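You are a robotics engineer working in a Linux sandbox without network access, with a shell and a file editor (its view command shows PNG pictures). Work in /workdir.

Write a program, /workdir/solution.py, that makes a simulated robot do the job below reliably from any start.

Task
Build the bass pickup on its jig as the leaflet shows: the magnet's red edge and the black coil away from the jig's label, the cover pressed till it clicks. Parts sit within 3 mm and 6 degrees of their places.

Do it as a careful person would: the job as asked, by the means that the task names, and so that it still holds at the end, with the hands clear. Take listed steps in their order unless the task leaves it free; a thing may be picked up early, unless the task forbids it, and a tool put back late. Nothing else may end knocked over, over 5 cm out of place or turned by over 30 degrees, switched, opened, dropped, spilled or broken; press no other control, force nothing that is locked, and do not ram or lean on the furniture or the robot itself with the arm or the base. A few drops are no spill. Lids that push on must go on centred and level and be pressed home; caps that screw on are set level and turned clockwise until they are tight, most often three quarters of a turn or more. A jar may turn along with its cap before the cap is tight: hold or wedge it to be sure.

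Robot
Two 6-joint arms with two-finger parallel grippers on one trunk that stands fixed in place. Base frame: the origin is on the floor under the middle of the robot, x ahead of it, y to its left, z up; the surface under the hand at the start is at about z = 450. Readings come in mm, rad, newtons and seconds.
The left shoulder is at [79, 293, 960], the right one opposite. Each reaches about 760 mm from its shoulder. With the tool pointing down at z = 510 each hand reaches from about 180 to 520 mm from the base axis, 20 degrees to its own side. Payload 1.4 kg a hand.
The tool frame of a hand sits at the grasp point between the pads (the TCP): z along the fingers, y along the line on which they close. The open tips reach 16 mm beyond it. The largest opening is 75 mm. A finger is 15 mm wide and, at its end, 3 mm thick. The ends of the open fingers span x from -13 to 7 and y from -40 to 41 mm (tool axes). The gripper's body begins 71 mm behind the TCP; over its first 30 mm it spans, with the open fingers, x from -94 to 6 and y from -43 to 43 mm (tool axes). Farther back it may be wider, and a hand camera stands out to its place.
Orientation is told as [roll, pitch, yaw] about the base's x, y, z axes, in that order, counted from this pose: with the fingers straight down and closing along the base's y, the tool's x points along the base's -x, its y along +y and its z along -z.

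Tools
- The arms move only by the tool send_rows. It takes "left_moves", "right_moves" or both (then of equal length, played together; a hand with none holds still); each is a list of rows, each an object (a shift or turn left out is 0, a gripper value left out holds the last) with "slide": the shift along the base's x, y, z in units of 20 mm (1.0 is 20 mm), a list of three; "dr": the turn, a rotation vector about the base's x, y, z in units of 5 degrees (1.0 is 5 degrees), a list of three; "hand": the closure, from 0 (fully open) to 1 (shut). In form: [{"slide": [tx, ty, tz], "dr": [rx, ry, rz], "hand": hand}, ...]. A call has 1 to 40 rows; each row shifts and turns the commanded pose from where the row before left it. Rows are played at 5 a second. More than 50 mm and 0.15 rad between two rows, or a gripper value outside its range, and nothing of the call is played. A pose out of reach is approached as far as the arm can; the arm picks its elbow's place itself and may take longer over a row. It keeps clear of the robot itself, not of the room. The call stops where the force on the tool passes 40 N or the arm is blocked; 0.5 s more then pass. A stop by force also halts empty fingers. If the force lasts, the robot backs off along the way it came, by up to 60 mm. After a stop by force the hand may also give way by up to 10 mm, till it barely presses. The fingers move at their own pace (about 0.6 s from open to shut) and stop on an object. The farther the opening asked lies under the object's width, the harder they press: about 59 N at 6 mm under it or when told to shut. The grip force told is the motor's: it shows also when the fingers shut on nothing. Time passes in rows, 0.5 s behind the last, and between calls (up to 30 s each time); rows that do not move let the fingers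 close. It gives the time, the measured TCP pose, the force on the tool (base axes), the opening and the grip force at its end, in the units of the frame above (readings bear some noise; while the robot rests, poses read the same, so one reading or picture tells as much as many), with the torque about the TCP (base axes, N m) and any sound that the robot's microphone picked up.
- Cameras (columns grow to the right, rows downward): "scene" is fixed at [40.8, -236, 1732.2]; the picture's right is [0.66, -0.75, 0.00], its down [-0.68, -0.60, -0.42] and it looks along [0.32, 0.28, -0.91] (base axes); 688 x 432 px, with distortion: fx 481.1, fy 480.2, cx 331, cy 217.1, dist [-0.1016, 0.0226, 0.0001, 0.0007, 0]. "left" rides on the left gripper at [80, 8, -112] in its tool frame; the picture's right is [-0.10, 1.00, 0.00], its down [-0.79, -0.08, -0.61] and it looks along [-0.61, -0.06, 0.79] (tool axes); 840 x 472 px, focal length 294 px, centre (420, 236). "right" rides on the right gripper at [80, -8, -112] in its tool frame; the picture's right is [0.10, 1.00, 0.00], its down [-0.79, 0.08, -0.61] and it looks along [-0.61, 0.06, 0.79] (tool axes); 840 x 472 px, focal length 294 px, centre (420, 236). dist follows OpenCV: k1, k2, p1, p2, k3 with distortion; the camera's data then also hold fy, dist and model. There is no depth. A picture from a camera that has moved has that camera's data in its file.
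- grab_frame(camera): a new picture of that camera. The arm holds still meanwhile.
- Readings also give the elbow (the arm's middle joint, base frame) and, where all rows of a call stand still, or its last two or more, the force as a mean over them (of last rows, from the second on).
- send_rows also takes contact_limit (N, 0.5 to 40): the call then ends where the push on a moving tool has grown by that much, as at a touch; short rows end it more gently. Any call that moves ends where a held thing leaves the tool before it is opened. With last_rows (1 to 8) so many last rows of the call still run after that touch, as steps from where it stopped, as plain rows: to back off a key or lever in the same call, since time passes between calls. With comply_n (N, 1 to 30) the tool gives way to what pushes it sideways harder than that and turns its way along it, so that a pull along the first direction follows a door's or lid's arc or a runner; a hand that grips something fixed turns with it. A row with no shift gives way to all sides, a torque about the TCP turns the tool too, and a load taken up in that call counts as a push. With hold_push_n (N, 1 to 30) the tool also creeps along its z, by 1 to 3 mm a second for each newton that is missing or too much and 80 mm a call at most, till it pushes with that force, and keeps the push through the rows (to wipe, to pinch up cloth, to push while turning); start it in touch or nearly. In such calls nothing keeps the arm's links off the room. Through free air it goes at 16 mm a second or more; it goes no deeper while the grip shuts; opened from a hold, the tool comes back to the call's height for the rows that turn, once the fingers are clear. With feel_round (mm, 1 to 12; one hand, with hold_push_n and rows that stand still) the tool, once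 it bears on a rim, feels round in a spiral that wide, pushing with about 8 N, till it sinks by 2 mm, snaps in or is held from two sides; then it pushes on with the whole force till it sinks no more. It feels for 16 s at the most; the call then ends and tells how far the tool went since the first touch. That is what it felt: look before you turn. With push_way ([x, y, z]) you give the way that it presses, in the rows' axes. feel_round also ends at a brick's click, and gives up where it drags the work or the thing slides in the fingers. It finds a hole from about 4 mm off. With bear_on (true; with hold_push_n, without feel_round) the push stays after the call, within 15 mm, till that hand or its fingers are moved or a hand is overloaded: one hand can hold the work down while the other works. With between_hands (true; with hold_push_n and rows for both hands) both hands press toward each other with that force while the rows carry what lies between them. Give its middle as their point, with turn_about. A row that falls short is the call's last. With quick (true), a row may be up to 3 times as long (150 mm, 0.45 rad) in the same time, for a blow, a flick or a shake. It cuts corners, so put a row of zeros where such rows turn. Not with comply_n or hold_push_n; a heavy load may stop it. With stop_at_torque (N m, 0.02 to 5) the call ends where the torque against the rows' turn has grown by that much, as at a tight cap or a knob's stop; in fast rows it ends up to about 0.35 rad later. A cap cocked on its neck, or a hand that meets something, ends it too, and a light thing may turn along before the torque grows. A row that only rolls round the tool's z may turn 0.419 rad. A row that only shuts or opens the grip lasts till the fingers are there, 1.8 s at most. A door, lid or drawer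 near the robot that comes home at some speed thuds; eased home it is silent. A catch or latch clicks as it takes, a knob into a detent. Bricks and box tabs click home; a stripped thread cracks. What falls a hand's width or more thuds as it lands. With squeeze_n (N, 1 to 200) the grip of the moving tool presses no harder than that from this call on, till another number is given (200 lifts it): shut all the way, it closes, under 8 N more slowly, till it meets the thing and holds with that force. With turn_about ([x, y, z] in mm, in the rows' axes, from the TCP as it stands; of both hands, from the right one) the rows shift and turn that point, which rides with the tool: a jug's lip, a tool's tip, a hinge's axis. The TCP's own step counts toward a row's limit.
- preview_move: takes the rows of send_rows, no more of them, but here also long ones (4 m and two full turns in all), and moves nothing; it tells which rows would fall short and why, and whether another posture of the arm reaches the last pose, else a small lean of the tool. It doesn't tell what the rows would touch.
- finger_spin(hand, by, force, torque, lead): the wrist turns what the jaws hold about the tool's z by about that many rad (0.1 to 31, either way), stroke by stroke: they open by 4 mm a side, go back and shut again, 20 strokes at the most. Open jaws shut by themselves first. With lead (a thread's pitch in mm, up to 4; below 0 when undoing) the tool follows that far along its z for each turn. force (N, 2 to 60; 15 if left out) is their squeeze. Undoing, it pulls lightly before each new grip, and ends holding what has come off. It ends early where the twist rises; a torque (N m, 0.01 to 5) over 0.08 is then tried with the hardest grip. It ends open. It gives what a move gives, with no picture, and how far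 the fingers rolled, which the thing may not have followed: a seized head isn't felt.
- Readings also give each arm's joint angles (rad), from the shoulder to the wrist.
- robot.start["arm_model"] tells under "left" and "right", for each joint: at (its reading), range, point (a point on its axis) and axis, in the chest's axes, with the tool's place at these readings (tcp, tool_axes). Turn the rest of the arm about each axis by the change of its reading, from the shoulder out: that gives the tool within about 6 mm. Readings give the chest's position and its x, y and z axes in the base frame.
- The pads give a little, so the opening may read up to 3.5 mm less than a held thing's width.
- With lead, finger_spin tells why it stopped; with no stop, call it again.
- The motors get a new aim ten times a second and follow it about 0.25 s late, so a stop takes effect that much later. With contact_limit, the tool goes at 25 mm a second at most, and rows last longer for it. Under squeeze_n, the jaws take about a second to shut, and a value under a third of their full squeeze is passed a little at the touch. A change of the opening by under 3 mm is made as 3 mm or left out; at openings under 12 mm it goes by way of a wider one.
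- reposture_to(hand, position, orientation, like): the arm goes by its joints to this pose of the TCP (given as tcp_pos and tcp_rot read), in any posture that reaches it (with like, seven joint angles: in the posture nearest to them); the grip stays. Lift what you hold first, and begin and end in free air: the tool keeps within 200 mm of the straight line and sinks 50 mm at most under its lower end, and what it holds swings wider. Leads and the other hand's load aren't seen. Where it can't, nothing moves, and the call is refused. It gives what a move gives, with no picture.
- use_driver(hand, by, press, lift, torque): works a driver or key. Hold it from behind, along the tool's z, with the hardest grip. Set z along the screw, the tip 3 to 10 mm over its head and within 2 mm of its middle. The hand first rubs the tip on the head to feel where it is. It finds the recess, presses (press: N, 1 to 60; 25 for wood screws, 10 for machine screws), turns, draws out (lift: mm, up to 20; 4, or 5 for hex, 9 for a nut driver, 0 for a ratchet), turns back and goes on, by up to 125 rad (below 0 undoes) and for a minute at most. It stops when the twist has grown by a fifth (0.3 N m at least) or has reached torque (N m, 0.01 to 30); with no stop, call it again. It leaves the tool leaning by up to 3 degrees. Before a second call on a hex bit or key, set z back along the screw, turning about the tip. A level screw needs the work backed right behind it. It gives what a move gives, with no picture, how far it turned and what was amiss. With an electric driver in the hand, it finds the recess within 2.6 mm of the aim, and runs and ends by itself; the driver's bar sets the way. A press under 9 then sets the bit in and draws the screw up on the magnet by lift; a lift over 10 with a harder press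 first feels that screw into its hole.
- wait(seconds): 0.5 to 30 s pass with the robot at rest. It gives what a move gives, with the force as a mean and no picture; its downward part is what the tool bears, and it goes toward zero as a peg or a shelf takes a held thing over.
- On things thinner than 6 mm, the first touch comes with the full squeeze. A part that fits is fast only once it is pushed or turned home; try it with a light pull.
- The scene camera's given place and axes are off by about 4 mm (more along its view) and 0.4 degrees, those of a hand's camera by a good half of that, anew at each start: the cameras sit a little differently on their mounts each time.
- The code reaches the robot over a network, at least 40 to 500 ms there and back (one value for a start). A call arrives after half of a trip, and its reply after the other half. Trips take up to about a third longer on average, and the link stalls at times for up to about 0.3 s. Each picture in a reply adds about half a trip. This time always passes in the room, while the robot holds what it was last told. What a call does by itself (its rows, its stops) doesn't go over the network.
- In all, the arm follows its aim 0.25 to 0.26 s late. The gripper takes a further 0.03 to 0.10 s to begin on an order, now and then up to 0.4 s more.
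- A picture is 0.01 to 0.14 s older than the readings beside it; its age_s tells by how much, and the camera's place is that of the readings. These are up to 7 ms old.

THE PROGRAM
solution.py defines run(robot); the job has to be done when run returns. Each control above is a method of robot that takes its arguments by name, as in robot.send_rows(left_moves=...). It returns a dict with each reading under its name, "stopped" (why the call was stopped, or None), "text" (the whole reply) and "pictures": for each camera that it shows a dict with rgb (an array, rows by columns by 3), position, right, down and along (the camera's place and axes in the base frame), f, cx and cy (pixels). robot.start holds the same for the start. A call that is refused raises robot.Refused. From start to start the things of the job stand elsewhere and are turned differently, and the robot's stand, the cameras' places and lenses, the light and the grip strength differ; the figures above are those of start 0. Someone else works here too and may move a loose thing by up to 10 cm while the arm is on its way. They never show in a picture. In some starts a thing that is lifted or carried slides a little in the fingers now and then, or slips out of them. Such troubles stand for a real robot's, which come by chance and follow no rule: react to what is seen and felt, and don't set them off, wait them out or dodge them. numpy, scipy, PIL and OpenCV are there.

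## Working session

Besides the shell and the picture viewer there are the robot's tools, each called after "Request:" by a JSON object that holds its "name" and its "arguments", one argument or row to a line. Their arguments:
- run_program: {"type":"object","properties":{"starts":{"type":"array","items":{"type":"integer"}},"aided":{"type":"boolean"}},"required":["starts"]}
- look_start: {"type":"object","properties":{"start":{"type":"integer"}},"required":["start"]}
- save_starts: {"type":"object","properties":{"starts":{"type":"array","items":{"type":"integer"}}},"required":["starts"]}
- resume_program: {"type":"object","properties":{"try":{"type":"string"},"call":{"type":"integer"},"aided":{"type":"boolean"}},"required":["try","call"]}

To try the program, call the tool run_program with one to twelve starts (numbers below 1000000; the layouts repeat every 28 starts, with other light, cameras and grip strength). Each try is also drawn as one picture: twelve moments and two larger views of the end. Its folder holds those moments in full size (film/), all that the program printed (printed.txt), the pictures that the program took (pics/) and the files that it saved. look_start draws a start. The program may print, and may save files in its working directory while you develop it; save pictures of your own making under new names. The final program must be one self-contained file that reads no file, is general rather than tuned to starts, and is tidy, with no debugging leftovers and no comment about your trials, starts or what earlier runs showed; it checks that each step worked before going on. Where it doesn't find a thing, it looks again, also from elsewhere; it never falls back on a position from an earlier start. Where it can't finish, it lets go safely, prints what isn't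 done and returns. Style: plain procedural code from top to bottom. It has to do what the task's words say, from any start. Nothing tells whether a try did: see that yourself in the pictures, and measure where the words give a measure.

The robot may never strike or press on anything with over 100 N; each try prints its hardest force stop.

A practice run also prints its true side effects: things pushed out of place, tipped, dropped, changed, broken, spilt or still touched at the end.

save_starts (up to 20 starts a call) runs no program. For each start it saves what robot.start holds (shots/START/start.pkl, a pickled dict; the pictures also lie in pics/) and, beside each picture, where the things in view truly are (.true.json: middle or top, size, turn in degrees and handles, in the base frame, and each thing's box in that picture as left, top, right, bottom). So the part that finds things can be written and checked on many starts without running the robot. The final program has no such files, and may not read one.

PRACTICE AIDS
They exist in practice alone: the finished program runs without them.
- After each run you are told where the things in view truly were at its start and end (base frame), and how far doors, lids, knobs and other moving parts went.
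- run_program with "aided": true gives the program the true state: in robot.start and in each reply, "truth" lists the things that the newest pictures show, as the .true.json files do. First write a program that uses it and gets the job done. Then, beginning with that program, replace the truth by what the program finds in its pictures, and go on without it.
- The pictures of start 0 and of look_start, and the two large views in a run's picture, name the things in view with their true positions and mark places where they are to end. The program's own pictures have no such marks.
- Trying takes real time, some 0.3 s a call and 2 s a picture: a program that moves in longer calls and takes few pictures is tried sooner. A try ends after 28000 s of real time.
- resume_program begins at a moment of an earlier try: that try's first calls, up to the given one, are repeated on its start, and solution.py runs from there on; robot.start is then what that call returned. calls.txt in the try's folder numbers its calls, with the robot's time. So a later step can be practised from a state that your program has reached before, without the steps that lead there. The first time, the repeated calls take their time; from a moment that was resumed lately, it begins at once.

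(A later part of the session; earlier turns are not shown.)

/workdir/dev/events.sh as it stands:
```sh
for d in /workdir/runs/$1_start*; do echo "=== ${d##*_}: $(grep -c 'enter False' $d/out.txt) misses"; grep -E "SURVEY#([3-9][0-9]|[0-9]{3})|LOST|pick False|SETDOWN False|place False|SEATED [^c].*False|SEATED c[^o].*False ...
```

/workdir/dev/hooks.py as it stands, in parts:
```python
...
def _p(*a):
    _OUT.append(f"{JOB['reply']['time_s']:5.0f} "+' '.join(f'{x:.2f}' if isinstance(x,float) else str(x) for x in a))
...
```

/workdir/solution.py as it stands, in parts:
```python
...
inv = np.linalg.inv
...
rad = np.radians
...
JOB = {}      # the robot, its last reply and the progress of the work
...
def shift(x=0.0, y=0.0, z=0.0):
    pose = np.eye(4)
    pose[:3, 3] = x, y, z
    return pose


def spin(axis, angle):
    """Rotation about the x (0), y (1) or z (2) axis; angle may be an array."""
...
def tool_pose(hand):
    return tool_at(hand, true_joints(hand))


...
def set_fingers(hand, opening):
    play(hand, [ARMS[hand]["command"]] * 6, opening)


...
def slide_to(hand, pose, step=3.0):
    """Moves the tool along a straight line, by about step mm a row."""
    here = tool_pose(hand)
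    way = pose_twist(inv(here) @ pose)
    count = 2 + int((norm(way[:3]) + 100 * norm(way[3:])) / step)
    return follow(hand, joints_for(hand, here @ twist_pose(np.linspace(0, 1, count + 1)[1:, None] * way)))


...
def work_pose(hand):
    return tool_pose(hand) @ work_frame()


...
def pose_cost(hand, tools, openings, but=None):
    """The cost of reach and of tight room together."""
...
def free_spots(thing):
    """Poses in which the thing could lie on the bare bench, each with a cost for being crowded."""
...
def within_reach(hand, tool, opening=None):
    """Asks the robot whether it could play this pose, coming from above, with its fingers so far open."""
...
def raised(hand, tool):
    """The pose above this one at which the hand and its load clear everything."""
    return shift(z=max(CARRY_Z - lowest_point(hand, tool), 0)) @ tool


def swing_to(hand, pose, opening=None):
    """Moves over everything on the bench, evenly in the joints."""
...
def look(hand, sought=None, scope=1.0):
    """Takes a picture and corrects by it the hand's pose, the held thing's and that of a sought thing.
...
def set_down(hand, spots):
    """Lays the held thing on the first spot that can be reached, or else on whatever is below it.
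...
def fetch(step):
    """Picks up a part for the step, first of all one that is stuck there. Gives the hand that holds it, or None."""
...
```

View /workdir/tmp/a.png

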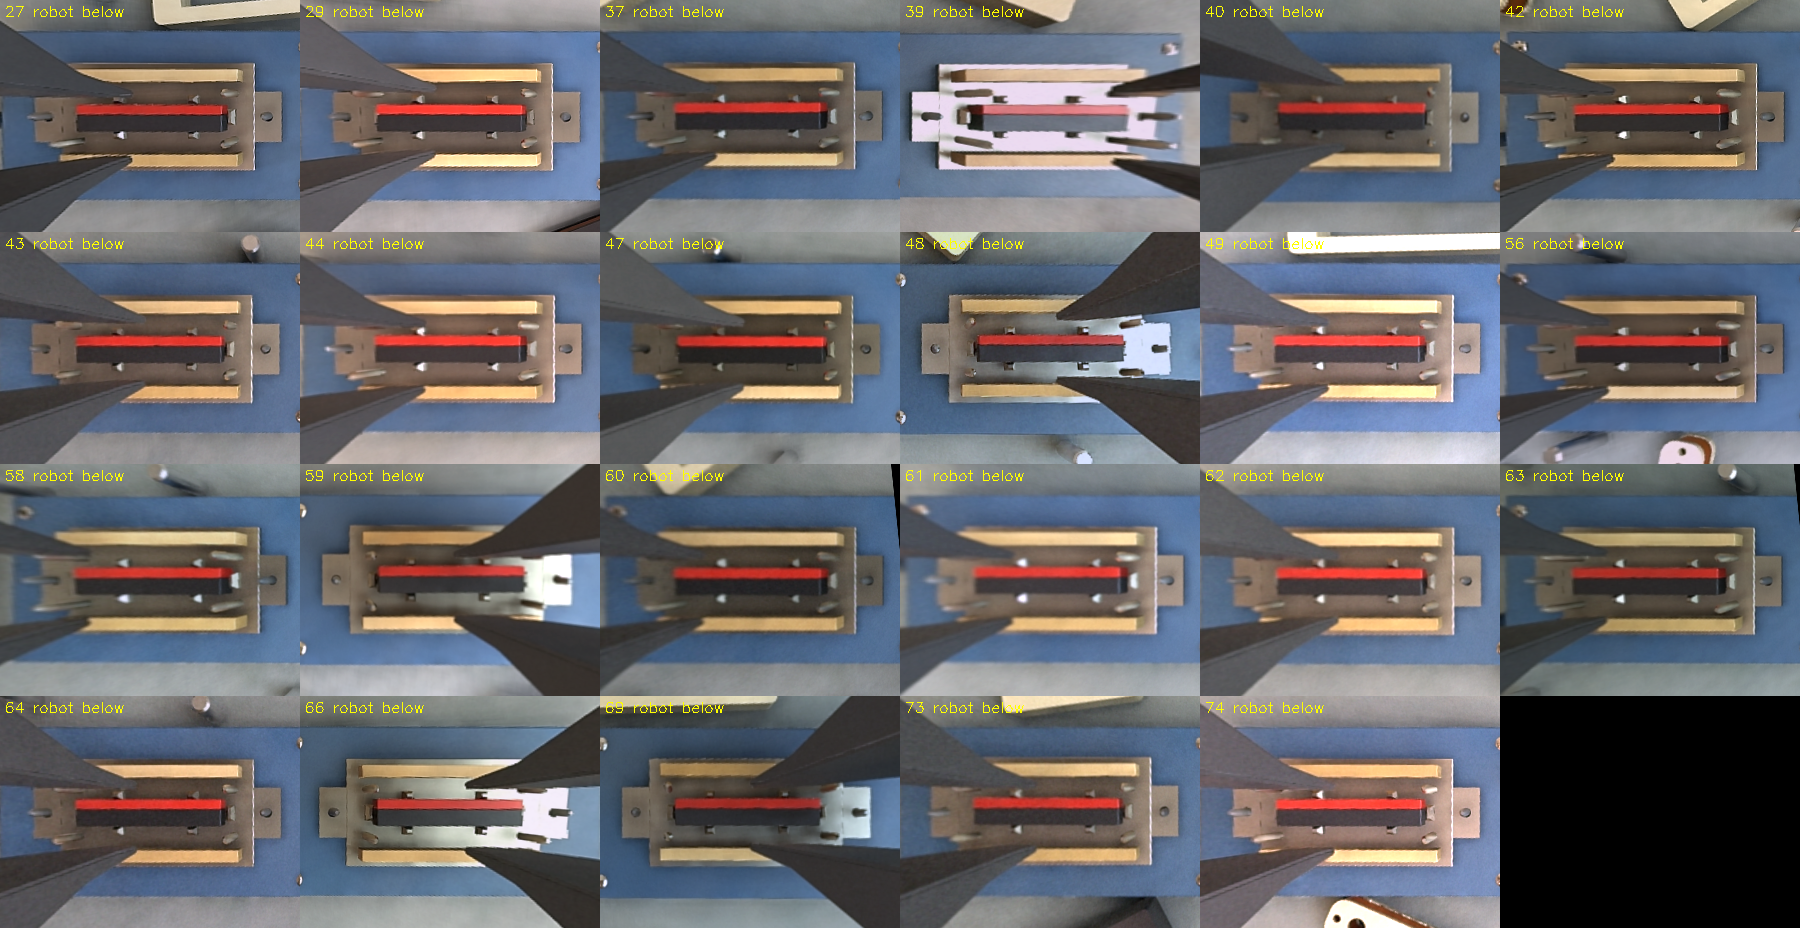

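```bash
cd /workdir && cat > dev/tip_test.py <<'E'


# ======== dev test: tip a part onto its edge once, then let the job recover
_bring=bring
def _target(): return ('magnet','magnet','cream coil','black coil')[int(abs(JOB['robot'].start['left_tcp_pos'][0])*10)%4]
def bring(step):
    if step['name']==_target() and not _FL.get('dropped'):
        hand=fetch(step)
        if not hand: return None
        _FL['dropped']=1
        held=JOB['held'];look(hand);spots,crowd=free_spots(held);hy,top=held['shape']['size'][1:];best=[]
        for y in (-hy,hy):
            tipped=shift(y=y)@spin(0,-np.sign(y)*rad(68))@shift(y=-y)
            for lift in (1,4,7,10,14,18,22):
                tools=shift(z=lift)@spots@tipped@inv(held['grip'])
                c=pose_cost(hand,tools,held['width']+8,held)+crowd+lift/2
                best+=[(c[k],tools[k],lift) for k in np.argsort(c)[:3] if np.isfinite(c[k])]
        for c,tool,lift in sorted(best,key=lambda b:b[0]):
            if within_reach(hand,tool):
                swing_to(hand,raised(hand,tool));slide_to(hand,tool)
                JOB['let_go'][held['name']]=work_pose(hand);_p('TIPPED',held['name'],lift,work_pose(hand)[:3,3])
                set_fingers(hand,held['width']+8);JOB['held']=None
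                slide_to(hand,tool_pose(hand)@shift(z=-25));slide_to(hand,raised(hand,tool_pose(hand)),5)
                return None
        set_down(hand,[held['home']]);raise SystemExit('no tip pose')
    return _bring(step)
_build=build_in
def build_in(step):
    r=_build(step)
    if r and step['name']==_target(): raise SystemExit('recovered')
    return r
E
cat src/*.py dev/hooks.py dev/tip_test.py > solution.py; python -m py_compile solution.py
```

```text
(no output)
```

Request:
{"name": "run_program", "arguments": {
  "starts": [0,2,6,13,17,18,20,27]
}}

```text
start 0: the program ran to its end; ended at 542 s after 208 calls; force stops 0; side effects: none; picture: runs/035_start0/film.png
truly, at the start (base frame, mm): base plate middle [266.0, 125.0, 755.0], turned 70.0 degrees; bar magnet middle [562.0, -219.0, 744.0], turned 142.0 degrees; black coil middle [372.0, -180.0, 746.0], turned 70.0 degrees; cream coil middle [327.0, -34.0, 746.0], turned -12.0 degrees; pole piece middle [282.0, -116.0, 752.0], turned -86.0 degrees; pole piece middle [457.0, -139.0, 752.0], turned 16.0 degrees; pole piece middle [350.0, 69.0, 752.0], turned -130.0 degrees; pole piece middle [545.0, 206.0, 752.0], turned -77.0 degrees; pole piece middle [538.0, -133.0, 752.0], turned -82.0 degrees; pole piece middle [568.0, 157.0, 752.0], turned 148.0 degrees; pole piece middle [369.0, 14.0, 752.0], turned 178.0 degrees; pole piece middle [476.0, 3.0, 752.0], turned -59.0 degrees; mounting ring middle [557.0, -12.0, 745.0], turned 68.0 degrees; pickup cover middle [265.0, -212.0, 751.0], turned -48.0 degrees; pointer knob middle [362.0, 327.0, 749.0], turned -70.0 degrees; pointer knob middle [428.0, 327.0, 749.0], turned -125.0 degrees
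truly, at the end (base frame, mm): base plate middle [422.0, -35.0, 765.0], turned 90.0 degrees; bar magnet middle [422.0, -34.0, 762.0], turned -90.0 degrees; black coil middle [372.0, -180.0, 746.0], turned 70.0 degrees; cream coil middle [327.0, -34.0, 746.0], turned -12.0 degrees; pole piece middle [282.0, -116.0, 752.0], turned -86.0 degrees; pole piece middle [457.0, -139.0, 752.0], turned 16.0 degrees; pole piece middle [350.0, 69.0, 752.0], turned -130.0 degrees; pole piece middle [538.0, -133.0, 752.0], turned -82.0 degrees; pole piece middle [369.0, 14.0, 752.0], turned 178.0 degrees; pole piece middle [476.0, 3.0, 752.0], turned -59.0 degrees; mounting ring middle [557.0, -12.0, 745.0], turned 68.0 degrees; pickup cover middle [265.0, -212.0, 751.0], turned -48.0 degrees; leaflet middle [752.0, -42.0, 873.0], turned -95.0 degrees; pointer knob middle [494.0, 326.0, 749.0], turned -50.0 degrees; valve shield middle [398.0, 400.0, 769.0], turned -90.0 degrees; valve shield middle [464.0, 400.0, 769.0], turned -90.0 degrees
real 723 cpu 76 MB 308 seated 2 surveys 2 misses 0 lost 0  and step['name']==_target(): raise SystemExit('recovered')
                                      ^^^^^^^^^^^^^^^^^^^^^^^^^^^^^
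SystemExit: recovered

start 2: the program ran to its end; ended at 857 s after 350 calls; force stops 0; side effects: none; picture: runs/035_start2/film.png
truly, at the start (base frame, mm): base plate middle [325.0, 243.0, 749.0], turned 46.0 degrees; bar magnet middle [414.0, -133.0, 744.0], turned -96.0 degrees; black coil middle [574.0, -46.0, 746.0], turned 130.0 degrees; cream coil middle [505.0, -129.0, 746.0], turned 14.0 degrees; pole piece middle [385.0, 67.0, 752.0], turned -13.0 degrees; pole piece middle [528.0, 62.0, 752.0], turned 52.0 degrees; pole piece middle [591.0, 330.0, 752.0], turned -177.0 degrees; pole piece middle [326.0, 74.0, 752.0], turned 162.0 degrees; pole piece middle [524.0, 155.0, 752.0], turned -77.0 degrees; pole piece middle [562.0, 343.0, 752.0], turned -117.0 degrees; pole piece middle [404.0, 3.0, 752.0], turned -32.0 degrees; pole piece middle [499.0, -35.0, 752.0], turned 104.0 degrees; mounting ring middle [616.0, 116.0, 745.0], turned 77.0 degrees; pickup cover middle [327.0, -43.0, 751.0], turned 121.0 degrees; pointer knob middle [412.0, 426.0, 749.0], turned -70.0 degrees; pointer knob middle [478.0, 427.0, 749.0], turned -125.0 degrees
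truly, at the end (base frame, mm): base plate middle [472.0, 65.0, 765.0], turned -90.0 degrees; bar magnet middle [472.0, 65.0, 762.0], turned -90.0 degrees; black coil middle [574.0, -46.0, 746.0], turned 130.0 degrees; cream coil middle [505.0, -129.0, 746.0], turned 14.0 degrees; pole piece middle [385.0, 67.0, 752.0], turned -13.0 degrees; pole piece middle [528.0, 62.0, 752.0], turned 52.0 degrees; pole piece middle [591.0, 330.0, 752.0], turned -177.0 degrees; pole piece middle [326.0, 74.0, 752.0], turned 162.0 degrees; pole piece middle [524.0, 155.0, 752.0], turned -77.0 degrees; pole piece middle [562.0, 343.0, 752.0], turned -117.0 degrees; pole piece middle [404.0, 3.0, 752.0], turned -32.0 degrees; pole piece middle [499.0, -35.0, 752.0], turned 104.0 degrees; mounting ring middle [616.0, 116.0, 745.0], turned 77.0 degrees; pickup cover middle [327.0, -43.0, 751.0], turned 121.0 degrees; pilot lens middle [323.0, 500.0, 750.0], turned -90.0 degrees; fuse cap middle [383.0, 500.0, 753.0], turned -90.0 degrees
real 947 cpu 139 MB 321 seated 2 surveys 4 misses 0 lost 2  and step['name']==_target(): raise SystemExit('recovered')
                                      ^^^^^^^^^^^^^^^^^^^^^^^^^^^^^
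SystemExit: recovered

start 6: the program ran to its end; ended at 574 s after 260 calls; force stops 0; side effects: none; picture: runs/035_start6/film.png
truly, at the start (base frame, mm): base plate middle [280.0, 78.0, 757.0], turned -63.0 degrees; bar magnet middle [282.0, -234.0, 744.0], turned -177.0 degrees; black coil middle [508.0, -232.0, 746.0], turned -149.0 degrees; cream coil middle [546.0, -95.0, 746.0], turned -175.0 degrees; pole piece middle [368.0, -132.0, 752.0], turned -139.0 degrees; pole piece middle [626.0, 119.0, 752.0], turned -89.0 degrees; pole piece middle [273.0, -18.0, 752.0], turned 115.0 degrees; pole piece middle [406.0, 258.0, 752.0], turned 6.0 degrees; pole piece middle [422.0, -170.0, 752.0], turned -127.0 degrees; pole piece middle [594.0, 200.0, 752.0], turned -49.0 degrees; pole piece middle [409.0, -126.0, 752.0], turned 17.0 degrees; pole piece middle [563.0, -139.0, 752.0], turned 11.0 degrees; mounting ring middle [570.0, 3.0, 745.0], turned 147.0 degrees; pickup cover middle [266.0, -105.0, 751.0], turned -95.0 degrees; pointer knob middle [362.0, 327.0, 749.0], turned -70.0 degrees; pointer knob middle [428.0, 327.0, 749.0], turned -125.0 degrees
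truly, at the end (base frame, mm): base plate middle [422.0, -36.0, 765.0], turned -90.0 degrees; bar magnet middle [422.0, -35.0, 762.0], turned -90.0 degrees; black coil middle [508.0, -232.0, 746.0], turned -149.0 degrees; cream coil middle [546.0, -95.0, 746.0], turned -175.0 degrees; pole piece middle [368.0, -132.0, 752.0], turned -139.0 degrees; pole piece middle [626.0, 119.0, 752.0], turned -89.0 degrees; pole piece middle [273.0, -18.0, 752.0], turned 115.0 degrees; pole piece middle [406.0, 258.0, 752.0], turned 6.0 degrees; pole piece middle [422.0, -170.0, 752.0], turned -127.0 degrees; pole piece middle [594.0, 200.0, 752.0], turned -49.0 degrees; pole piece middle [409.0, -126.0, 752.0], turned 17.0 degrees; pole piece middle [563.0, -139.0, 752.0], turned 11.0 degrees; mounting ring middle [570.0, 3.0, 745.0], turned 147.0 degrees; pickup cover middle [266.0, -105.0, 751.0], turned -95.0 degrees; fuse cap middle [333.0, 400.0, 753.0], turned -90.0 degrees; pilot lens middle [273.0, 400.0, 750.0], turned -90.0 degrees
real 812 cpu 79 MB 307 seated 2 surveys 2 misses 2 lost 0  and step['name']==_target(): raise SystemExit('recovered')
                                      ^^^^^^^^^^^^^^^^^^^^^^^^^^^^^
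SystemExit: recovered

start 13: the program ran to its end; ended at 654 s after 258 calls; force stops 0; side effects: none; picture: runs/035_start13/film.png
truly, at the start (base frame, mm): base plate middle [371.0, -51.0, 749.0], turned -47.0 degrees; bar magnet middle [313.0, -175.0, 744.0], turned 71.0 degrees; black coil middle [507.0, -185.0, 746.0], turned 171.0 degrees; cream coil middle [389.0, -219.0, 746.0], turned -44.0 degrees; pole piece middle [294.0, 57.0, 752.0], turned 98.0 degrees; pole piece middle [344.0, 145.0, 752.0], turned 104.0 degrees; pole piece middle [592.0, -79.0, 752.0], turned -22.0 degrees; pole piece middle [343.0, 225.0, 752.0], turned -30.0 degrees; pole piece middle [673.0, 57.0, 752.0], turned -37.0 degrees; pole piece middle [392.0, 53.0, 752.0], turned 129.0 degrees; pole piece middle [344.0, 188.0, 752.0], turned 60.0 degrees; pole piece middle [511.0, -131.0, 752.0], turned -122.0 degrees; mounting ring middle [568.0, 14.0, 745.0], turned -88.0 degrees; pickup cover middle [627.0, -157.0, 751.0], turned -166.0 degrees; pointer knob middle [412.0, 326.0, 749.0], turned -70.0 degrees; pointer knob middle [478.0, 327.0, 749.0], turned -125.0 degrees
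truly, at the end (base frame, mm): base plate middle [472.0, -35.0, 765.0], turned 90.0 degrees; bar magnet middle [473.0, -34.0, 762.0], turned -90.0 degrees; black coil middle [507.0, -185.0, 746.0], turned 171.0 degrees; cream coil middle [461.0, -35.0, 772.0], turned 90.0 degrees; pole piece middle [294.0, 57.0, 752.0], turned 98.0 degrees; pole piece middle [344.0, 145.0, 752.0], turned 104.0 degrees; pole piece middle [592.0, -79.0, 752.0], turned -22.0 degrees; pole piece middle [347.0, 239.0, 745.0], turned -14.0 degrees; pole piece middle [673.0, 57.0, 752.0], turned -37.0 degrees; pole piece middle [392.0, 53.0, 752.0], turned 129.0 degrees; pole piece middle [344.0, 188.0, 752.0], turned 60.0 degrees; pole piece middle [511.0, -131.0, 752.0], turned -122.0 degrees; mounting ring middle [568.0, 14.0, 745.0], turned -88.0 degrees; pickup cover middle [627.0, -157.0, 751.0], turned -166.0 degrees; leaflet middle [802.0, 6.0, 873.0], turned -91.0 degrees; pointer knob middle [478.0, 327.0, 749.0], turned -125.0 degrees
real 898 cpu 125 MB 330 seated 3 surveys 2 misses 0 lost 0  and step['name']==_target(): raise SystemExit('recovered')
                                      ^^^^^^^^^^^^^^^^^^^^^^^^^^^^^
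SystemExit: recovered

start 17: the program ran to its end; ended at 560 s after 213 calls; force stops 0; side effects: none; picture: runs/035_start17/film.png
truly, at the start (base frame, mm): base plate middle [302.0, 245.0, 749.0], turned 61.0 degrees; bar magnet middle [485.0, -172.0, 744.0], turned 84.0 degrees; black coil middle [267.0, -189.0, 746.0], turned 150.0 degrees; cream coil middle [373.0, -153.0, 746.0], turned -8.0 degrees; pole piece middle [345.0, 110.0, 752.0], turned 19.0 degrees; pole piece middle [250.0, 80.0, 752.0], turned 77.0 degrees; pole piece middle [512.0, -78.0, 752.0], turned -38.0 degrees; pole piece middle [602.0, 185.0, 752.0], turned 154.0 degrees; pole piece middle [252.0, -22.0, 752.0], turned 177.0 degrees; pole piece middle [542.0, -51.0, 752.0], turned 111.0 degrees; pole piece middle [388.0, 312.0, 752.0], turned -103.0 degrees; pole piece middle [459.0, 259.0, 752.0], turned 12.0 degrees; mounting ring middle [547.0, 19.0, 745.0], turned 8.0 degrees; pickup cover middle [327.0, -2.0, 751.0], turned -62.0 degrees; pointer knob middle [362.0, 377.0, 749.0], turned -70.0 degrees; pointer knob middle [428.0, 377.0, 749.0], turned -125.0 degrees
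truly, at the end (base frame, mm): base plate middle [422.0, 14.0, 765.0], turned -90.0 degrees; bar magnet middle [422.0, 14.0, 762.0], turned -90.0 degrees; black coil middle [267.0, -189.0, 746.0], turned 150.0 degrees; pole piece middle [345.0, 110.0, 752.0], turned 19.0 degrees; pole piece middle [250.0, 80.0, 752.0], turned 77.0 degrees; pole piece middle [512.0, -78.0, 752.0], turned -38.0 degrees; pole piece middle [602.0, 185.0, 752.0], turned 154.0 degrees; pole piece middle [252.0, -22.0, 752.0], turned 177.0 degrees; pole piece middle [542.0, -51.0, 752.0], turned 111.0 degrees; pole piece middle [388.0, 312.0, 752.0], turned -103.0 degrees; pole piece middle [459.0, 259.0, 752.0], turned 12.0 degrees; mounting ring middle [547.0, 19.0, 745.0], turned 8.0 degrees; pickup cover middle [327.0, -2.0, 751.0], turned -62.0 degrees; pilot lens middle [273.0, 450.0, 750.0], turned -90.0 degrees; fuse cap middle [333.0, 450.0, 753.0], turned -90.0 degrees; valve shield middle [398.0, 450.0, 769.0], turned -90.0 degrees
real 738 cpu 77 MB 326 seated 2 surveys 2 misses 0 lost 0  and step['name']==_target(): raise SystemExit('recovered')
                                      ^^^^^^^^^^^^^^^^^^^^^^^^^^^^^
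SystemExit: recovered

start 18: the program ran to its end; ended at 466 s after 214 calls; force stops 0; side effects: none; picture: runs/035_start18/film.png
truly, at the start (base frame, mm): base plate middle [339.0, 155.0, 749.0], turned 91.0 degrees; bar magnet middle [429.0, -294.0, 744.0], turned -145.0 degrees; black coil middle [552.0, -245.0, 746.0], turned 159.0 degrees; cream coil middle [349.0, -108.0, 746.0], turned 66.0 degrees; pole piece middle [609.0, -49.0, 752.0], turned -177.0 degrees; pole piece middle [280.0, -116.0, 752.0], turned 1.0 degrees; pole piece middle [582.0, -167.0, 752.0], turned 11.0 degrees; pole piece middle [567.0, 48.0, 752.0], turned -81.0 degrees; pole piece middle [630.0, -131.0, 752.0], turned -21.0 degrees; pole piece middle [426.0, -212.0, 752.0], turned -169.0 degrees; pole piece middle [458.0, -233.0, 752.0], turned 128.0 degrees; pole piece middle [442.0, -175.0, 752.0], turned -23.0 degrees; mounting ring middle [542.0, -77.0, 745.0], turned -91.0 degrees; pickup cover middle [285.0, -250.0, 751.0], turned -47.0 degrees; pointer knob middle [362.0, 277.0, 749.0], turned -70.0 degrees; pointer knob middle [428.0, 277.0, 749.0], turned -125.0 degrees
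truly, at the end (base frame, mm): base plate middle [423.0, -85.0, 765.0], turned 90.0 degrees; bar magnet middle [423.0, -86.0, 762.0], turned -90.0 degrees; black coil middle [552.0, -245.0, 746.0], turned 159.0 degrees; cream coil middle [349.0, -108.0, 746.0], turned 66.0 degrees; pole piece middle [609.0, -49.0, 752.0], turned -177.0 degrees; pole piece middle [280.0, -116.0, 752.0], turned 1.0 degrees; pole piece middle [582.0, -167.0, 752.0], turned 11.0 degrees; pole piece middle [630.0, -131.0, 752.0], turned -21.0 degrees; pole piece middle [426.0, -212.0, 752.0], turned -169.0 degrees; pole piece middle [442.0, -175.0, 752.0], turned -23.0 degrees; mounting ring middle [542.0, -77.0, 745.0], turned -91.0 degrees; pickup cover middle [285.0, -250.0, 751.0], turned -47.0 degrees; leaflet middle [766.0, 10.0, 873.0], turned -93.0 degrees; pointer knob middle [428.0, 277.0, 749.0], turned -125.0 degrees; pointer knob middle [362.0, 277.0, 749.0], turned -70.0 degrees; pointer knob middle [494.0, 276.0, 749.0], turned -50.0 degrees
real 731 cpu 73 MB 319 seated 2 surveys 2 misses 0 lost 0  and step['name']==_target(): raise SystemExit('recovered')
                                      ^^^^^^^^^^^^^^^^^^^^^^^^^^^^^
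SystemExit: recovered

start 20: the program ran to its end; ended at 541 s after 235 calls; force stops 0; side effects: none; picture: runs/035_start20/film.png
truly, at the start (base frame, mm): base plate middle [371.0, 164.0, 749.0], turned -89.0 degrees; bar magnet middle [384.0, -68.0, 744.0], turned -4.0 degrees; black coil middle [639.0, -215.0, 746.0], turned 18.0 degrees; cream coil middle [528.0, -238.0, 746.0], turned -157.0 degrees; pole piece middle [417.0, -102.0, 752.0], turned -150.0 degrees; pole piece middle [433.0, -176.0, 752.0], turned -85.0 degrees; pole piece middle [575.0, 104.0, 756.0], turned -143.0 degrees; pole piece middle [470.0, -176.0, 752.0], turned 48.0 degrees; pole piece middle [326.0, -89.0, 752.0], turned -169.0 degrees; pole piece middle [301.0, -48.0, 752.0], turned 76.0 degrees; pole piece middle [287.0, 80.0, 752.0], turned 107.0 degrees; pole piece middle [521.0, 171.0, 752.0], turned 80.0 degrees; mounting ring middle [597.0, -54.0, 745.0], turned -40.0 degrees; pickup cover middle [328.0, -210.0, 751.0], turned 168.0 degrees; pointer knob middle [412.0, 276.0, 749.0], turned -70.0 degrees; pilot lens middle [323.0, 350.0, 750.0], turned -90.0 degrees
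truly, at the end (base frame, mm): base plate middle [472.0, -86.0, 765.0], turned -90.0 degrees; bar magnet middle [472.0, -86.0, 762.0], turned -90.0 degrees; black coil middle [639.0, -215.0, 746.0], turned 18.0 degrees; cream coil middle [528.0, -238.0, 746.0], turned -157.0 degrees; pole piece middle [417.0, -102.0, 752.0], turned -150.0 degrees; pole piece middle [433.0, -176.0, 752.0], turned -85.0 degrees; pole piece middle [575.0, 104.0, 756.0], turned -143.0 degrees; pole piece middle [470.0, -176.0, 752.0], turned 48.0 degrees; pole piece middle [326.0, -89.0, 752.0], turned -169.0 degrees; pole piece middle [301.0, -48.0, 752.0], turned 76.0 degrees; pole piece middle [287.0, 80.0, 752.0], turned 107.0 degrees; pole piece middle [521.0, 171.0, 752.0], turned 80.0 degrees; mounting ring middle [597.0, -54.0, 745.0], turned -40.0 degrees; pickup cover middle [328.0, -210.0, 751.0], turned 168.0 degrees; pilot lens middle [323.0, 350.0, 750.0], turned -90.0 degrees; fuse cap middle [383.0, 350.0, 753.0], turned -90.0 degrees
real 745 cpu 95 MB 331 seated 2 surveys 2 misses 0 lost 0  and step['name']==_target(): raise SystemExit('recovered')
                                      ^^^^^^^^^^^^^^^^^^^^^^^^^^^^^
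SystemExit: recovered

start 27: the program ran to its end; ended at 879 s after 373 calls; force stops 0; side effects: none; picture: runs/035_start27/film.png
truly, at the start (base frame, mm): base plate middle [293.0, 105.0, 757.0], turned -90.0 degrees; bar magnet middle [322.0, -162.0, 744.0], turned 21.0 degrees; black coil middle [536.0, -210.0, 746.0], turned 5.0 degrees; cream coil middle [428.0, -163.0, 746.0], turned 27.0 degrees; pole piece middle [238.0, 197.0, 752.0], turned -34.0 degrees; pole piece middle [420.0, 110.0, 752.0], turned -120.0 degrees; pole piece middle [580.0, 47.0, 752.0], turned -49.0 degrees; pole piece middle [211.0, -10.0, 752.0], turned -20.0 degrees; pole piece middle [323.0, 282.0, 752.0], turned -60.0 degrees; pole piece middle [432.0, 254.0, 752.0], turned 8.0 degrees; pole piece middle [232.0, 35.0, 752.0], turned -100.0 degrees; pole piece middle [492.0, 56.0, 752.0], turned -143.0 degrees; mounting ring middle [515.0, -41.0, 745.0], turned 95.0 degrees; pickup cover middle [301.0, -35.0, 751.0], turned 5.0 degrees; pointer knob middle [362.0, 377.0, 749.0], turned -70.0 degrees; pointer knob middle [428.0, 377.0, 749.0], turned -125.0 degrees
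truly, at the end (base frame, mm): base plate middle [423.0, 14.0, 765.0], turned -90.0 degrees; bar magnet middle [423.0, 14.0, 762.0], turned -90.0 degrees; black coil middle [536.0, -210.0, 746.0], turned 5.0 degrees; cream coil middle [442.0, -65.0, 762.0], turned 55.0 degrees; pole piece middle [238.0, 197.0, 752.0], turned -34.0 degrees; pole piece middle [420.0, 110.0, 752.0], turned -120.0 degrees; pole piece middle [580.0, 47.0, 752.0], turned -49.0 degrees; pole piece middle [211.0, -10.0, 752.0], turned -20.0 degrees; pole piece middle [323.0, 282.0, 752.0], turned -60.0 degrees; pole piece middle [432.0, 254.0, 752.0], turned 8.0 degrees; pole piece middle [232.0, 35.0, 752.0], turned -100.0 degrees; pole piece middle [492.0, 56.0, 752.0], turned -143.0 degrees; mounting ring middle [515.0, -41.0, 745.0], turned 95.0 degrees; pickup cover middle [301.0, -35.0, 751.0], turned 5.0 degrees; pointer knob middle [362.0, 377.0, 749.0], turned -70.0 degrees; pilot lens middle [273.0, 450.0, 750.0], turned -90.0 degrees
real 1035 cpu 145 MB 321 seated 2 surveys 4 misses 0 lost 1  JOB['setbacks']>3: raise SystemExit('capped')
                                                         ^^^^^^^^^^^^^^^^^^^^^^^^^^
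SystemExit: capped
```

```bash
cd /workdir && ls && sh dev/events.sh 035 | head -100
```

```text
__pycache__
build.sh
dev
pics
runs
shots
solution.py
src
src_v14
src_v33
start0
tmp
=== start0: 0 misses
  450 SURVEY#72 True rest:0.79 cover:0.81 ring:0.81 cream c:0.69 black c:0.77 magnet:0.77 0.59 0.56 0.54 0.50 0.48 0.45 0.44 0.44
=== start13: 0 misses
  542 SURVEY#83 True rest:0.81 cover:0.73 ring:0.82 black c:0.80 cream c:0.69 0.56 0.56 0.52 0.52 0.52 0.38 0.38 0.40^
=== start17: 0 misses
  470 SURVEY#71 True rest:0.76 cover:0.74 ring:0.79 cream c:0.71 black c:0.77 magnet:0.83 0.54 0.53 0.53 0.52 0.50 0.48 0.40 0.39
=== start18: 0 misses
  256   !!CUT None
  347   !!CUT None
  389 SURVEY#70 True rest:0.79 cover:0.73 ring:0.81 cream c:0.66 black c:0.70 magnet:0.83 0.58 0.54 0.52 0.48 0.47 0.43 0.42 0.42
=== start2: 0 misses
  193   !!CUT stopped in row 8 (left hand): the held thing left the tool; the commanded pose is now the measured one
  194  LOST plate 0.00 [316.8  243.99 771.97]
  194  pick False open 0.00 off 
  327 SURVEY#60 True rest:0.80 cover:0.77 ring:0.83 cream c:0.68 black c:0.78 magnet:0.87 plate:0.73^ 0.58 0.55 0.54 0.53 0.52 0.49 0.46 0.4
  384   !!CUT stopped in row 11 (left hand): the held thing left the tool; the commanded pose is now the measured one
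  386  place False
  386  LOST plate 0.00 [379.55 205.21 806.66]
  512 SURVEY#92 True rest:0.80 cover:0.76 ring:0.81 cream c:0.68 black c:0.76 magnet:0.84 plate:0.74^ 0.58 0.53 0.51 0.51 0.51 0.46 0.43 0.4
  781 SURVEY#136 True rest:0.80 cover:0.79 ring:0.80 cream c:0.68 black c:0.75 magnet:0.88 0.59 0.56 0.54 0.50 0.47 0.46 0.46 0.45
=== start20: 0 misses
  391 SURVEY#70 True rest:0.82 cover:0.82 ring:0.86 cream c:0.70 black c:0.74 magnet:0.87 0.59 0.55 0.55 0.54 0.54 0.51 0.49 0.46
=== start27: 0 misses
  508 SURVEY#85 True cover:0.82 ring:0.82 black c:0.79 rest:0.81 cream c:0.77 0.62 0.61 0.55 0.55 0.53 0.48 0.44 0.44
  538  pick False open 41.40 off 
  664 SURVEY#114 True rest:0.81 cover:0.80 ring:0.87 black c:0.79 cream c:0.74 0.65 0.60 0.56 0.55 0.54 0.49 0.48 0.46
  717   !!CUT stopped in row 18 (right hand): the held thing left the tool; the commanded pose is now the measured one
  718  place False
  718  LOST cream coil 0.00 [440.18 -48.78 797.86]
  844 SURVEY#147 True rest:0.81 cover:0.78 ring:0.81 black c:0.76 cream c:0.72 0.61 0.60 0.59 0.55 0.51 0.50 0.48 0.47
  844 PLAN cream coil EDGE none
=== start6: 2 misses
  427 SURVEY#70 True cover:0.78 ring:0.83 cream c:0.72 black c:0.76 rest:0.78 magnet:0.87 0.55 0.54 0.51 0.49 0.49 0.48 0.47 0.46
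```

```bash
cd /workdir && cat runs/035_start27/out.txt | cut -c1-220 | head -150
```

```text
  130   red ok [-0.01  0.97]
  130 SURVEY#27 True cover:0.79 ring:0.79 cream c:0.71 black c:0.71 magnet:0.83 plate:0.79^ pole 1:0.62 pole 2:0.60 pole 3:0.57 pole 4:0.55 pole 5:0.54 pole 6:0.47 pole 7:0.44 pole 8:0.43
  165 PLAN plate  left 0.99 (298,108) yaw-92 lean0 tip [10.  0.  4.] skew 0.00 open 66
  171   look#28 dtool [ 0.2 -0.9  0.2] score 0.83 moved [ 0.  -0.1 -0.4 -0.3  0.  -0.2]
  175   look#29 dtool [ 0.3  0.1 -0.1] score 0.86 moved [-0.3 -0.1 -0.1 -0.5 -0.3  0. ] | 0 miss 1.0 high 0.1 tilt 0.9
  179   look#30 dtool [0.6 0.5 0.1] score 0.81 moved [ 0.4 -0.   0.2  0.3  0.1  0. ] | 0 miss 1.4 high -0.5 tilt 0.2
  180   look#31 dtool [-0.6 -0.8  0. ] score 0.81 moved [ 0.2 -0.1  0.3  0.2  0.1  0.1] | 1 miss 0.7 high -0.6 tilt 0.2
  186  pick True open 47.00 off [-0.3  0.  -0.6  0.   0.   0. ]
  186   look#32 dtool [-0.2  0.3 -0.4] held 0.78 [-0.1  0.  -0.3  0.1 -0.1  0.2]
  186  to ('jig', True, '(426,15) yaw-91 lean-0')
  191   look#33 dtool [-0.5 -0.1 -0.3] held 0.82 [-0.  -0.  -0.2  0.1  0.1  0.4]
  195   look#34 dtool [ 0.3 -0.6  0.2] held 0.83 [ 0.   0.  -0.2  0.   0.   0.3] | 0 miss 2.0 high -3.3 tilt 0.3
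  207   dip True -2.35 [ 2.18 -1.36  6.05] [3.3, -3.1, -0.4]
  207   look#35 dtool [0.2 0.1 0.1] held 0.83 [ 0.   0.  -0.3  0.   0.1  0.3] | 1 miss 1.4 high 2.6 tilt 0.9
  208   look#36 dtool [-0.2  0.2  0.1] held 0.84 [ 0.   0.  -0.3  0.   0.1  0.3] | 2 miss 0.6 high 2.7 tilt 0.9
  220   dip True 8.23 [-2.89  3.3  -8.66] [-1.8, 1.5, -1.1]
  223   look#37 dtool [ 0.1 -0.2 -0.2] held 0.84 [-0.  -0.  -0.2  0.  -0.   0.3]
  223   enter True [-0.  -0.3  0.9 -0.1 -0.1  0.2] [3.5, -3.4, 1.9]
  229  place True
  229   look#38 dtool [-0.3  0.2  0.2] score 0.83 moved [-0.2 -0.2  0.4  0.1 -0.   0.1]
  229  SEATED plate True [-0.2 -0.2  0.4  0.1  0.   0.1]
  240 PLAN magnet  right 6.37 (318,-169) yaw19 lean-5 tip [-4.  0.  2.] skew 0.00 open 31
  244   look#39 dtool [0.2 0.2 0. ] score 0.87 moved [ 0.1 -0.2 -0.   0.   0.   0. ]
  249   look#40 dtool [-0.2  0.2 -0. ] score 0.88 moved [ 0. -0. -0.  0.  0.  0.] | 0 miss 0.8 high 0.8 tilt 0.2
  252   look#41 dtool [ 0.3 -0.1  0. ] score 0.86 moved [-0.   0.1 -0.   0.   0.   0. ] | 0 miss 1.0 high 0.3 tilt 0.2
  258  pick True open 12.30 off [-0.5  0.   0.3  0.  -0.1  0. ]
  258   look#42 dtool [-0.4 -0.3  0.1] held 0.84 [-0.1  0.  -0.2 -0.   0.6 -0.1]
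  258  to None
  265   look#43 dtool [-0.3  0.7  0.4] held 0.88 [-0.1  0.  -0.2 -0.   0.7 -0.1]
  277  SETDOWN True 26 [ 295. -175.  740.] (296,-177) yaw120 lean-4
  277 PLAN magnet  right 1.62 (293,-171) yaw-60 lean5 tip [4. 0. 2.] skew 0.00 open 31
  289   look#44 dtool [ 0.8 -0.6 -0. ] score 0.87 moved [-1.3  1.5 -0.  -0.  -0.  -0.1]
  294   look#45 dtool [ 0.1 -0.2 -0.1] score 0.87 moved [-0.  -0.  -0.  -0.  -0.  -0.7] | 0 miss 0.9 high -0.4 tilt 0.1
  298   look#46 dtool [-0.8  0.2  0.2] score 0.88 moved [ 0.5  0.  -0.  -0.  -0.   0.3] | 0 miss 0.2 high -1.0 tilt 0.1
  304  pick True open 12.30 off [-0.4  0.  -1.   0.   0.1  0. ]
  304   look#47 dtool [ 0.1 -0.4  0.1] held 0.83 [-0.2 -0.  -0.3  0.   0.4 -0.3]
  304  to ('plate', True, '(426,0) yaw88 lean5')
  312   look#48 dtool [ 0.3  0.1 -0.1] held 0.87 [-0.3 -0.  -0.3  0.   0.6 -0.1]
  316   look#49 dtool [-0.1  0.3  0. ] held 0.83 [-0.2 -0.  -0.2  0.   0.3 -0.1] | 0 miss 1.0 high -0.6 tilt 0.6
  318   look#50 dtool [-0.3  0.1  0.1] held 0.84 [-0.1 -0.  -0.2  0.   0.3 -0.1] | 1 miss 0.9 high -0.6 tilt 0.3
  328   dip True 4.89 [-2.73 -1.21 -4.95] [-0.5, -0.9, -0.4]
  330   look#51 dtool [ 0.2 -0.4 -0. ] held 0.87 [-0.4 -0.  -0.5  0.   1.  -0.1]
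  330   enter True [ 1.   0.   0.7 -0.2 -0.6  0. ] [-0.7, -1.1, 0.2]
  336  place True
  336   look#52 dtool [-0.1  0.1  0.1] score 0.86 moved [ 0.1  0.  -0.3 -0.1 -0.4 -0. ]
  336   red ok [0.06 1.22]
  336  SEATED magnet True [ 0.2  0.  -0.2 -0.2 -0.4 -0.1]
  336 PLAN cream coil  right 1.47 (416,-177) yaw26 lean5 tip [-10.   0.   3.] skew 0.00 open 41
  343   look#53 dtool [0.6 1.1 0.2] score 0.81 moved [ 0.1 -0.   0.  -0.   0.   0.1]
  348   look#54 dtool [ 0.1 -1.3 -0.4] score 0.78 moved [ 0.2  0.1  0.   0.  -0.  -0. ] | 0 miss 0.9 high 0.9 tilt 0.3
  351   look#55 dtool [-0.1  0.2 -0.1] score 0.75 moved [-0. -0.  0.  0. -0. -0.] | 0 miss 1.6 high 0.7 tilt 0.5
  353   look#56 dtool [ 0.   0.7 -0. ] score 0.74 moved [ 0. -0.  0.  0. -0.  0.] | 1 miss 0.5 high 0.8 tilt 0.3
  359  pick True open 22.20 off [0.1 0.  0.8 0.  0.  0. ]
  359   look#57 dtool [-0.1 -0.3  0.4] held 0.74 [ 0.2  0.  -0.1 -0.   0.   0.2]
  371 TIPPED cream coil 7 [ 443.23 -155.02  756.02]
  508 SURVEY#85 True cover:0.82 ring:0.82 black c:0.79 rest:0.81 cream c:0.77 pole 1:0.62 pole 2:0.61 pole 3:0.55 pole 4:0.55 pole 5:0.53 pole 6:0.48 pole 7:0.44 pole 8:0.44
  508  built plate:0.86 magnet:0.86
  508 PLAN cream coil  right 1.41 (438,-143) yaw-29 lean0 tip [10.  0.  2.] skew 0.00 open 41
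  538   look#86 dtool [ 0.5 -0.2  0.1] score 0.08 moved [-0.  0.  0. -0. -0. -0.]
  538  pick False open 41.40 off 
  664 SURVEY#114 True rest:0.81 cover:0.80 ring:0.87 black c:0.79 cream c:0.74 pole 1:0.65 pole 2:0.60 pole 3:0.56 pole 4:0.55 pole 5:0.54 pole 6:0.49 pole 7:0.48 pole 8:0.46
  664  built plate:0.84 magnet:0.86
  664 PLAN cream coil  right 1.75 (488,-146) yaw-29 lean5 tip [10.  0.  3.] skew 0.00 open 35
  695   look#115 dtool [-0.  -0.2 -0.1] score 0.81 moved [-0.1 -0.   0.  -0.  -0.   0.1]
  700   look#116 dtool [-0.  -0.4 -0.1] score 0.80 moved [-0.1 -0.  -0.  -0.  -0.  -0. ] | 0 miss 2.9 high 1.0 tilt 0.3
  702   look#117 dtool [0.  0.2 0.1] score 0.80 moved [-0.  0. -0. -0. -0. -0.] | 1 miss 0.8 high 1.3 tilt 0.4
  705   look#118 dtool [-0.3 -0.  -0.1] score 0.79 moved [ 0. -0. -0. -0. -0. -0.] | 0 miss 1.0 high 0.7 tilt 0.4
  711  pick True open 22.20 off [1.2 0.  0.6 0.  0.  0. ]
  711   look#119 dtool [0.  0.1 0.2] held 0.74 [-0.  -0.  -0.2  0.   0.2  0. ]
  711  to ('plate', True, '(413,-4) yaw88 lean5')
  717   !!CUT stopped in row 18 (right hand): the held thing left the tool; the commanded pose is now the measured one
  718  place False
  718  LOST cream coil 0.00 [440.18 -48.78 797.86]
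  844 SURVEY#147 True rest:0.81 cover:0.78 ring:0.81 black c:0.76 cream c:0.72 pole 1:0.61 pole 2:0.60 pole 3:0.59 pole 4:0.55 pole 5:0.51 pole 6:0.50 pole 7:0.48 pole 8:0.47
  844  built plate:0.83 magnet:0.84
  844 PLAN cream coil EDGE none
Traceback (most recent call last):
  File "solution.py", line 2054, in run
    try: _run(robot)
         ~~~~^^^^^^^
  File "solution.py", line 1970, in run
    known = (known or find_everything(survey())) and build_in(steps_left()[0])
                                      ~~~~~~^^
  File "solution.py", line 1598, in survey
    views.append(take_view(hand))
                 ~~~~~~~~~^^^^^^
  File "solution.py", line 1587, in take_view
    return make_view(hand, reply["pictures"][hand])
  File "solution.py", line 2006, in make_view
    if JOB['reply']['time_s']>3000 or JOB['setbacks']>3: raise SystemExit('capped')
                                                         ^^^^^^^^^^^^^^^^^^^^^^^^^^
SystemExit: capped
```

```bash
cd /workdir && ls runs/035_start27 | head -20; grep -n "EDGE\|TIPPED" runs/035_*/out.txt | cut -c1-200; cat src/h_job.py
```

```text
calls.txt
film
film.png
log.pkl
out.txt
pics
printed.txt
solution.py
runs/035_start0/out.txt:29:  290 TIPPED magnet 7 [318.2  269.52 748.62]
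runs/035_start13/out.txt:50:  379 TIPPED cream coil 7 [439.79 249.66 765.83]
runs/035_start17/out.txt:29:  311 TIPPED magnet 7 [ 544.31 -178.03  751.57]
runs/035_start18/out.txt:28:  251 TIPPED magnet 7 [414.94 197.15 749.23]
runs/035_start2/out.txt:52:  641 TIPPED magnet 10 [ 372.79 -153.86  753.16]
runs/035_start20/out.txt:27:  255 TIPPED magnet 14 [463.9  196.59 754.46]
runs/035_start27/out.txt:55:  371 TIPPED cream coil 7 [ 443.23 -155.02  756.02]
runs/035_start27/out.txt:76:  844 PLAN cream coil EDGE none
runs/035_start6/out.txt:28:  279 TIPPED magnet 7 [ 369.93 -229.64  750.38]
# ---------------------------------------------------------------- the job

def parts_for(step):
    return loose_poles() if step["kind"] == "pole" else [THINGS[step["name"]]] if step["name"] in THINGS else []


def nearest_place(thing, step):
    """The pose that completes the step and is nearest to the thing's, and the twist from there to the thing."""
    places = THINGS[step["on"]]["pose"] @ places_for(step)
    place = min(places, key=lambda place: norm(pose_twist(inv(place) @ thing["pose"])[3:]))
    return place, pose_twist(inv(place) @ thing["pose"])


def on_guides(thing, step):
    off = nearest_place(thing, step)[1]
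    return norm(off[:2]) < 3 and off[2] < step["entry"] + 2 and norm(off[3:]) < rad(15)


def seated(thing, step):
    """Whether the thing is seen to lie in its place; if so, it is noted as built in."""
    off = nearest_place(thing, step)[1]
    if norm(off[:2]) > 2 or off[2] > (3.5 if step["kind"] == "pole" else 2.2) or norm(off[3:5]) > rad(3):
        return False
    if step["kind"] == "cover" and not JOB["clicked"]:
        return False
    del THINGS[thing["name"]]
    settle(add_thing(step["name"], step["kind"], THINGS[step["on"]]["pose"] @ shift(*step["at"]), KNOWN))
    THINGS[step["name"]]["loose"] = False
    return True


def inspect(hand, thing):
    """Looks how a thing lies on its guides. Tells whether it is there."""
    thing["freedom"] = ON_GUIDES
    there = still_there(hand, thing, 4)
    find_red_edge([JOB["view"]], thing)
    return there and not (thing["kind"] == "pole" and shows_copper(JOB["view"], thing["pose"]))


def fetch(step):
    """Picks up a part for the step, first of all one that is stuck there. Gives the hand that holds it, or None."""
    for thing in sorted(parts_for(step), key=lambda thing: not on_guides(thing, step)):
        plan = choose_grasp(thing, step)
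        if plan and pick(thing, plan):
            return plan["hand"]
        note_miss(thing)
        if plan:
            set_fingers(plan["hand"], plan["opening"])
            return None
    return None


def bring(step):
    """Sets a part on the guides of the step, with a change of grip if need be. Gives the part, or None."""
    for _ in range(4):
        hand = fetch(step)
        if not hand:
            return None
        thing = JOB["held"]
        JOB["clicked"] = False
        look(hand)
        offset = choose_place(hand, step)
        if offset is not None and place(hand, offset, step):
            return thing if inspect(hand, thing) else None
        if not (holding(hand) and set_down(hand, [*spots_for(hand, step)[0], thing["home"]])) or is_on_edge(thing):
            return None
    return None


def build_in(step):
    """Tries to carry out a step. Tells whether it is done.

    A part that is found on its guides is pressed home, or, if that has just been tried, taken off and set anew.
    """
    there = [thing for thing in parts_for(step) if on_guides(thing, step)]
    if there and seated(there[0], step):
        return True
    thing = there[0] if there and step["kind"] in PUSHES and JOB["pressed"] is not step else bring(step)
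    JOB["pressed"] = None
    for _ in range(3):
        if not thing or not on_guides(thing, step):
            return False
        if seated(thing, step):
            return True
        hand = step["kind"] in PUSHES and push_home(thing, PUSHES[step["kind"]])
        JOB["pressed"] = step
        if not (hand and inspect(hand, thing)):
            return False
    return seated(thing, step)


def recover():
    """After a move that was refused or could not be worked out, lays down what is held."""
    reset_commands()
    if JOB["held"]:
        set_down(JOB["held"]["hand"], [JOB["held"]["home"]])


def run(robot):
    set_up(robot)
    for hand in SIDE:
        park(hand)
    known, fewest_left = False, len(STEPS)
    while steps_left() and JOB["setbacks"] < 7:
        try:
            known = (known or find_everything(survey())) and build_in(steps_left()[0])
        except (robot.Refused, ValueError) as error:
            print("Interrupted:", error)
            known = False
            recover()
        JOB["setbacks"] = 0 if len(steps_left()) < fewest_left else JOB["setbacks"] + 1
        fewest_left = min(fewest_left, len(steps_left()))
    for hand in SIDE:
        park(hand)
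    if steps_left():
        print("Not done:", ", ".join(step["name"] for step in steps_left()))
```

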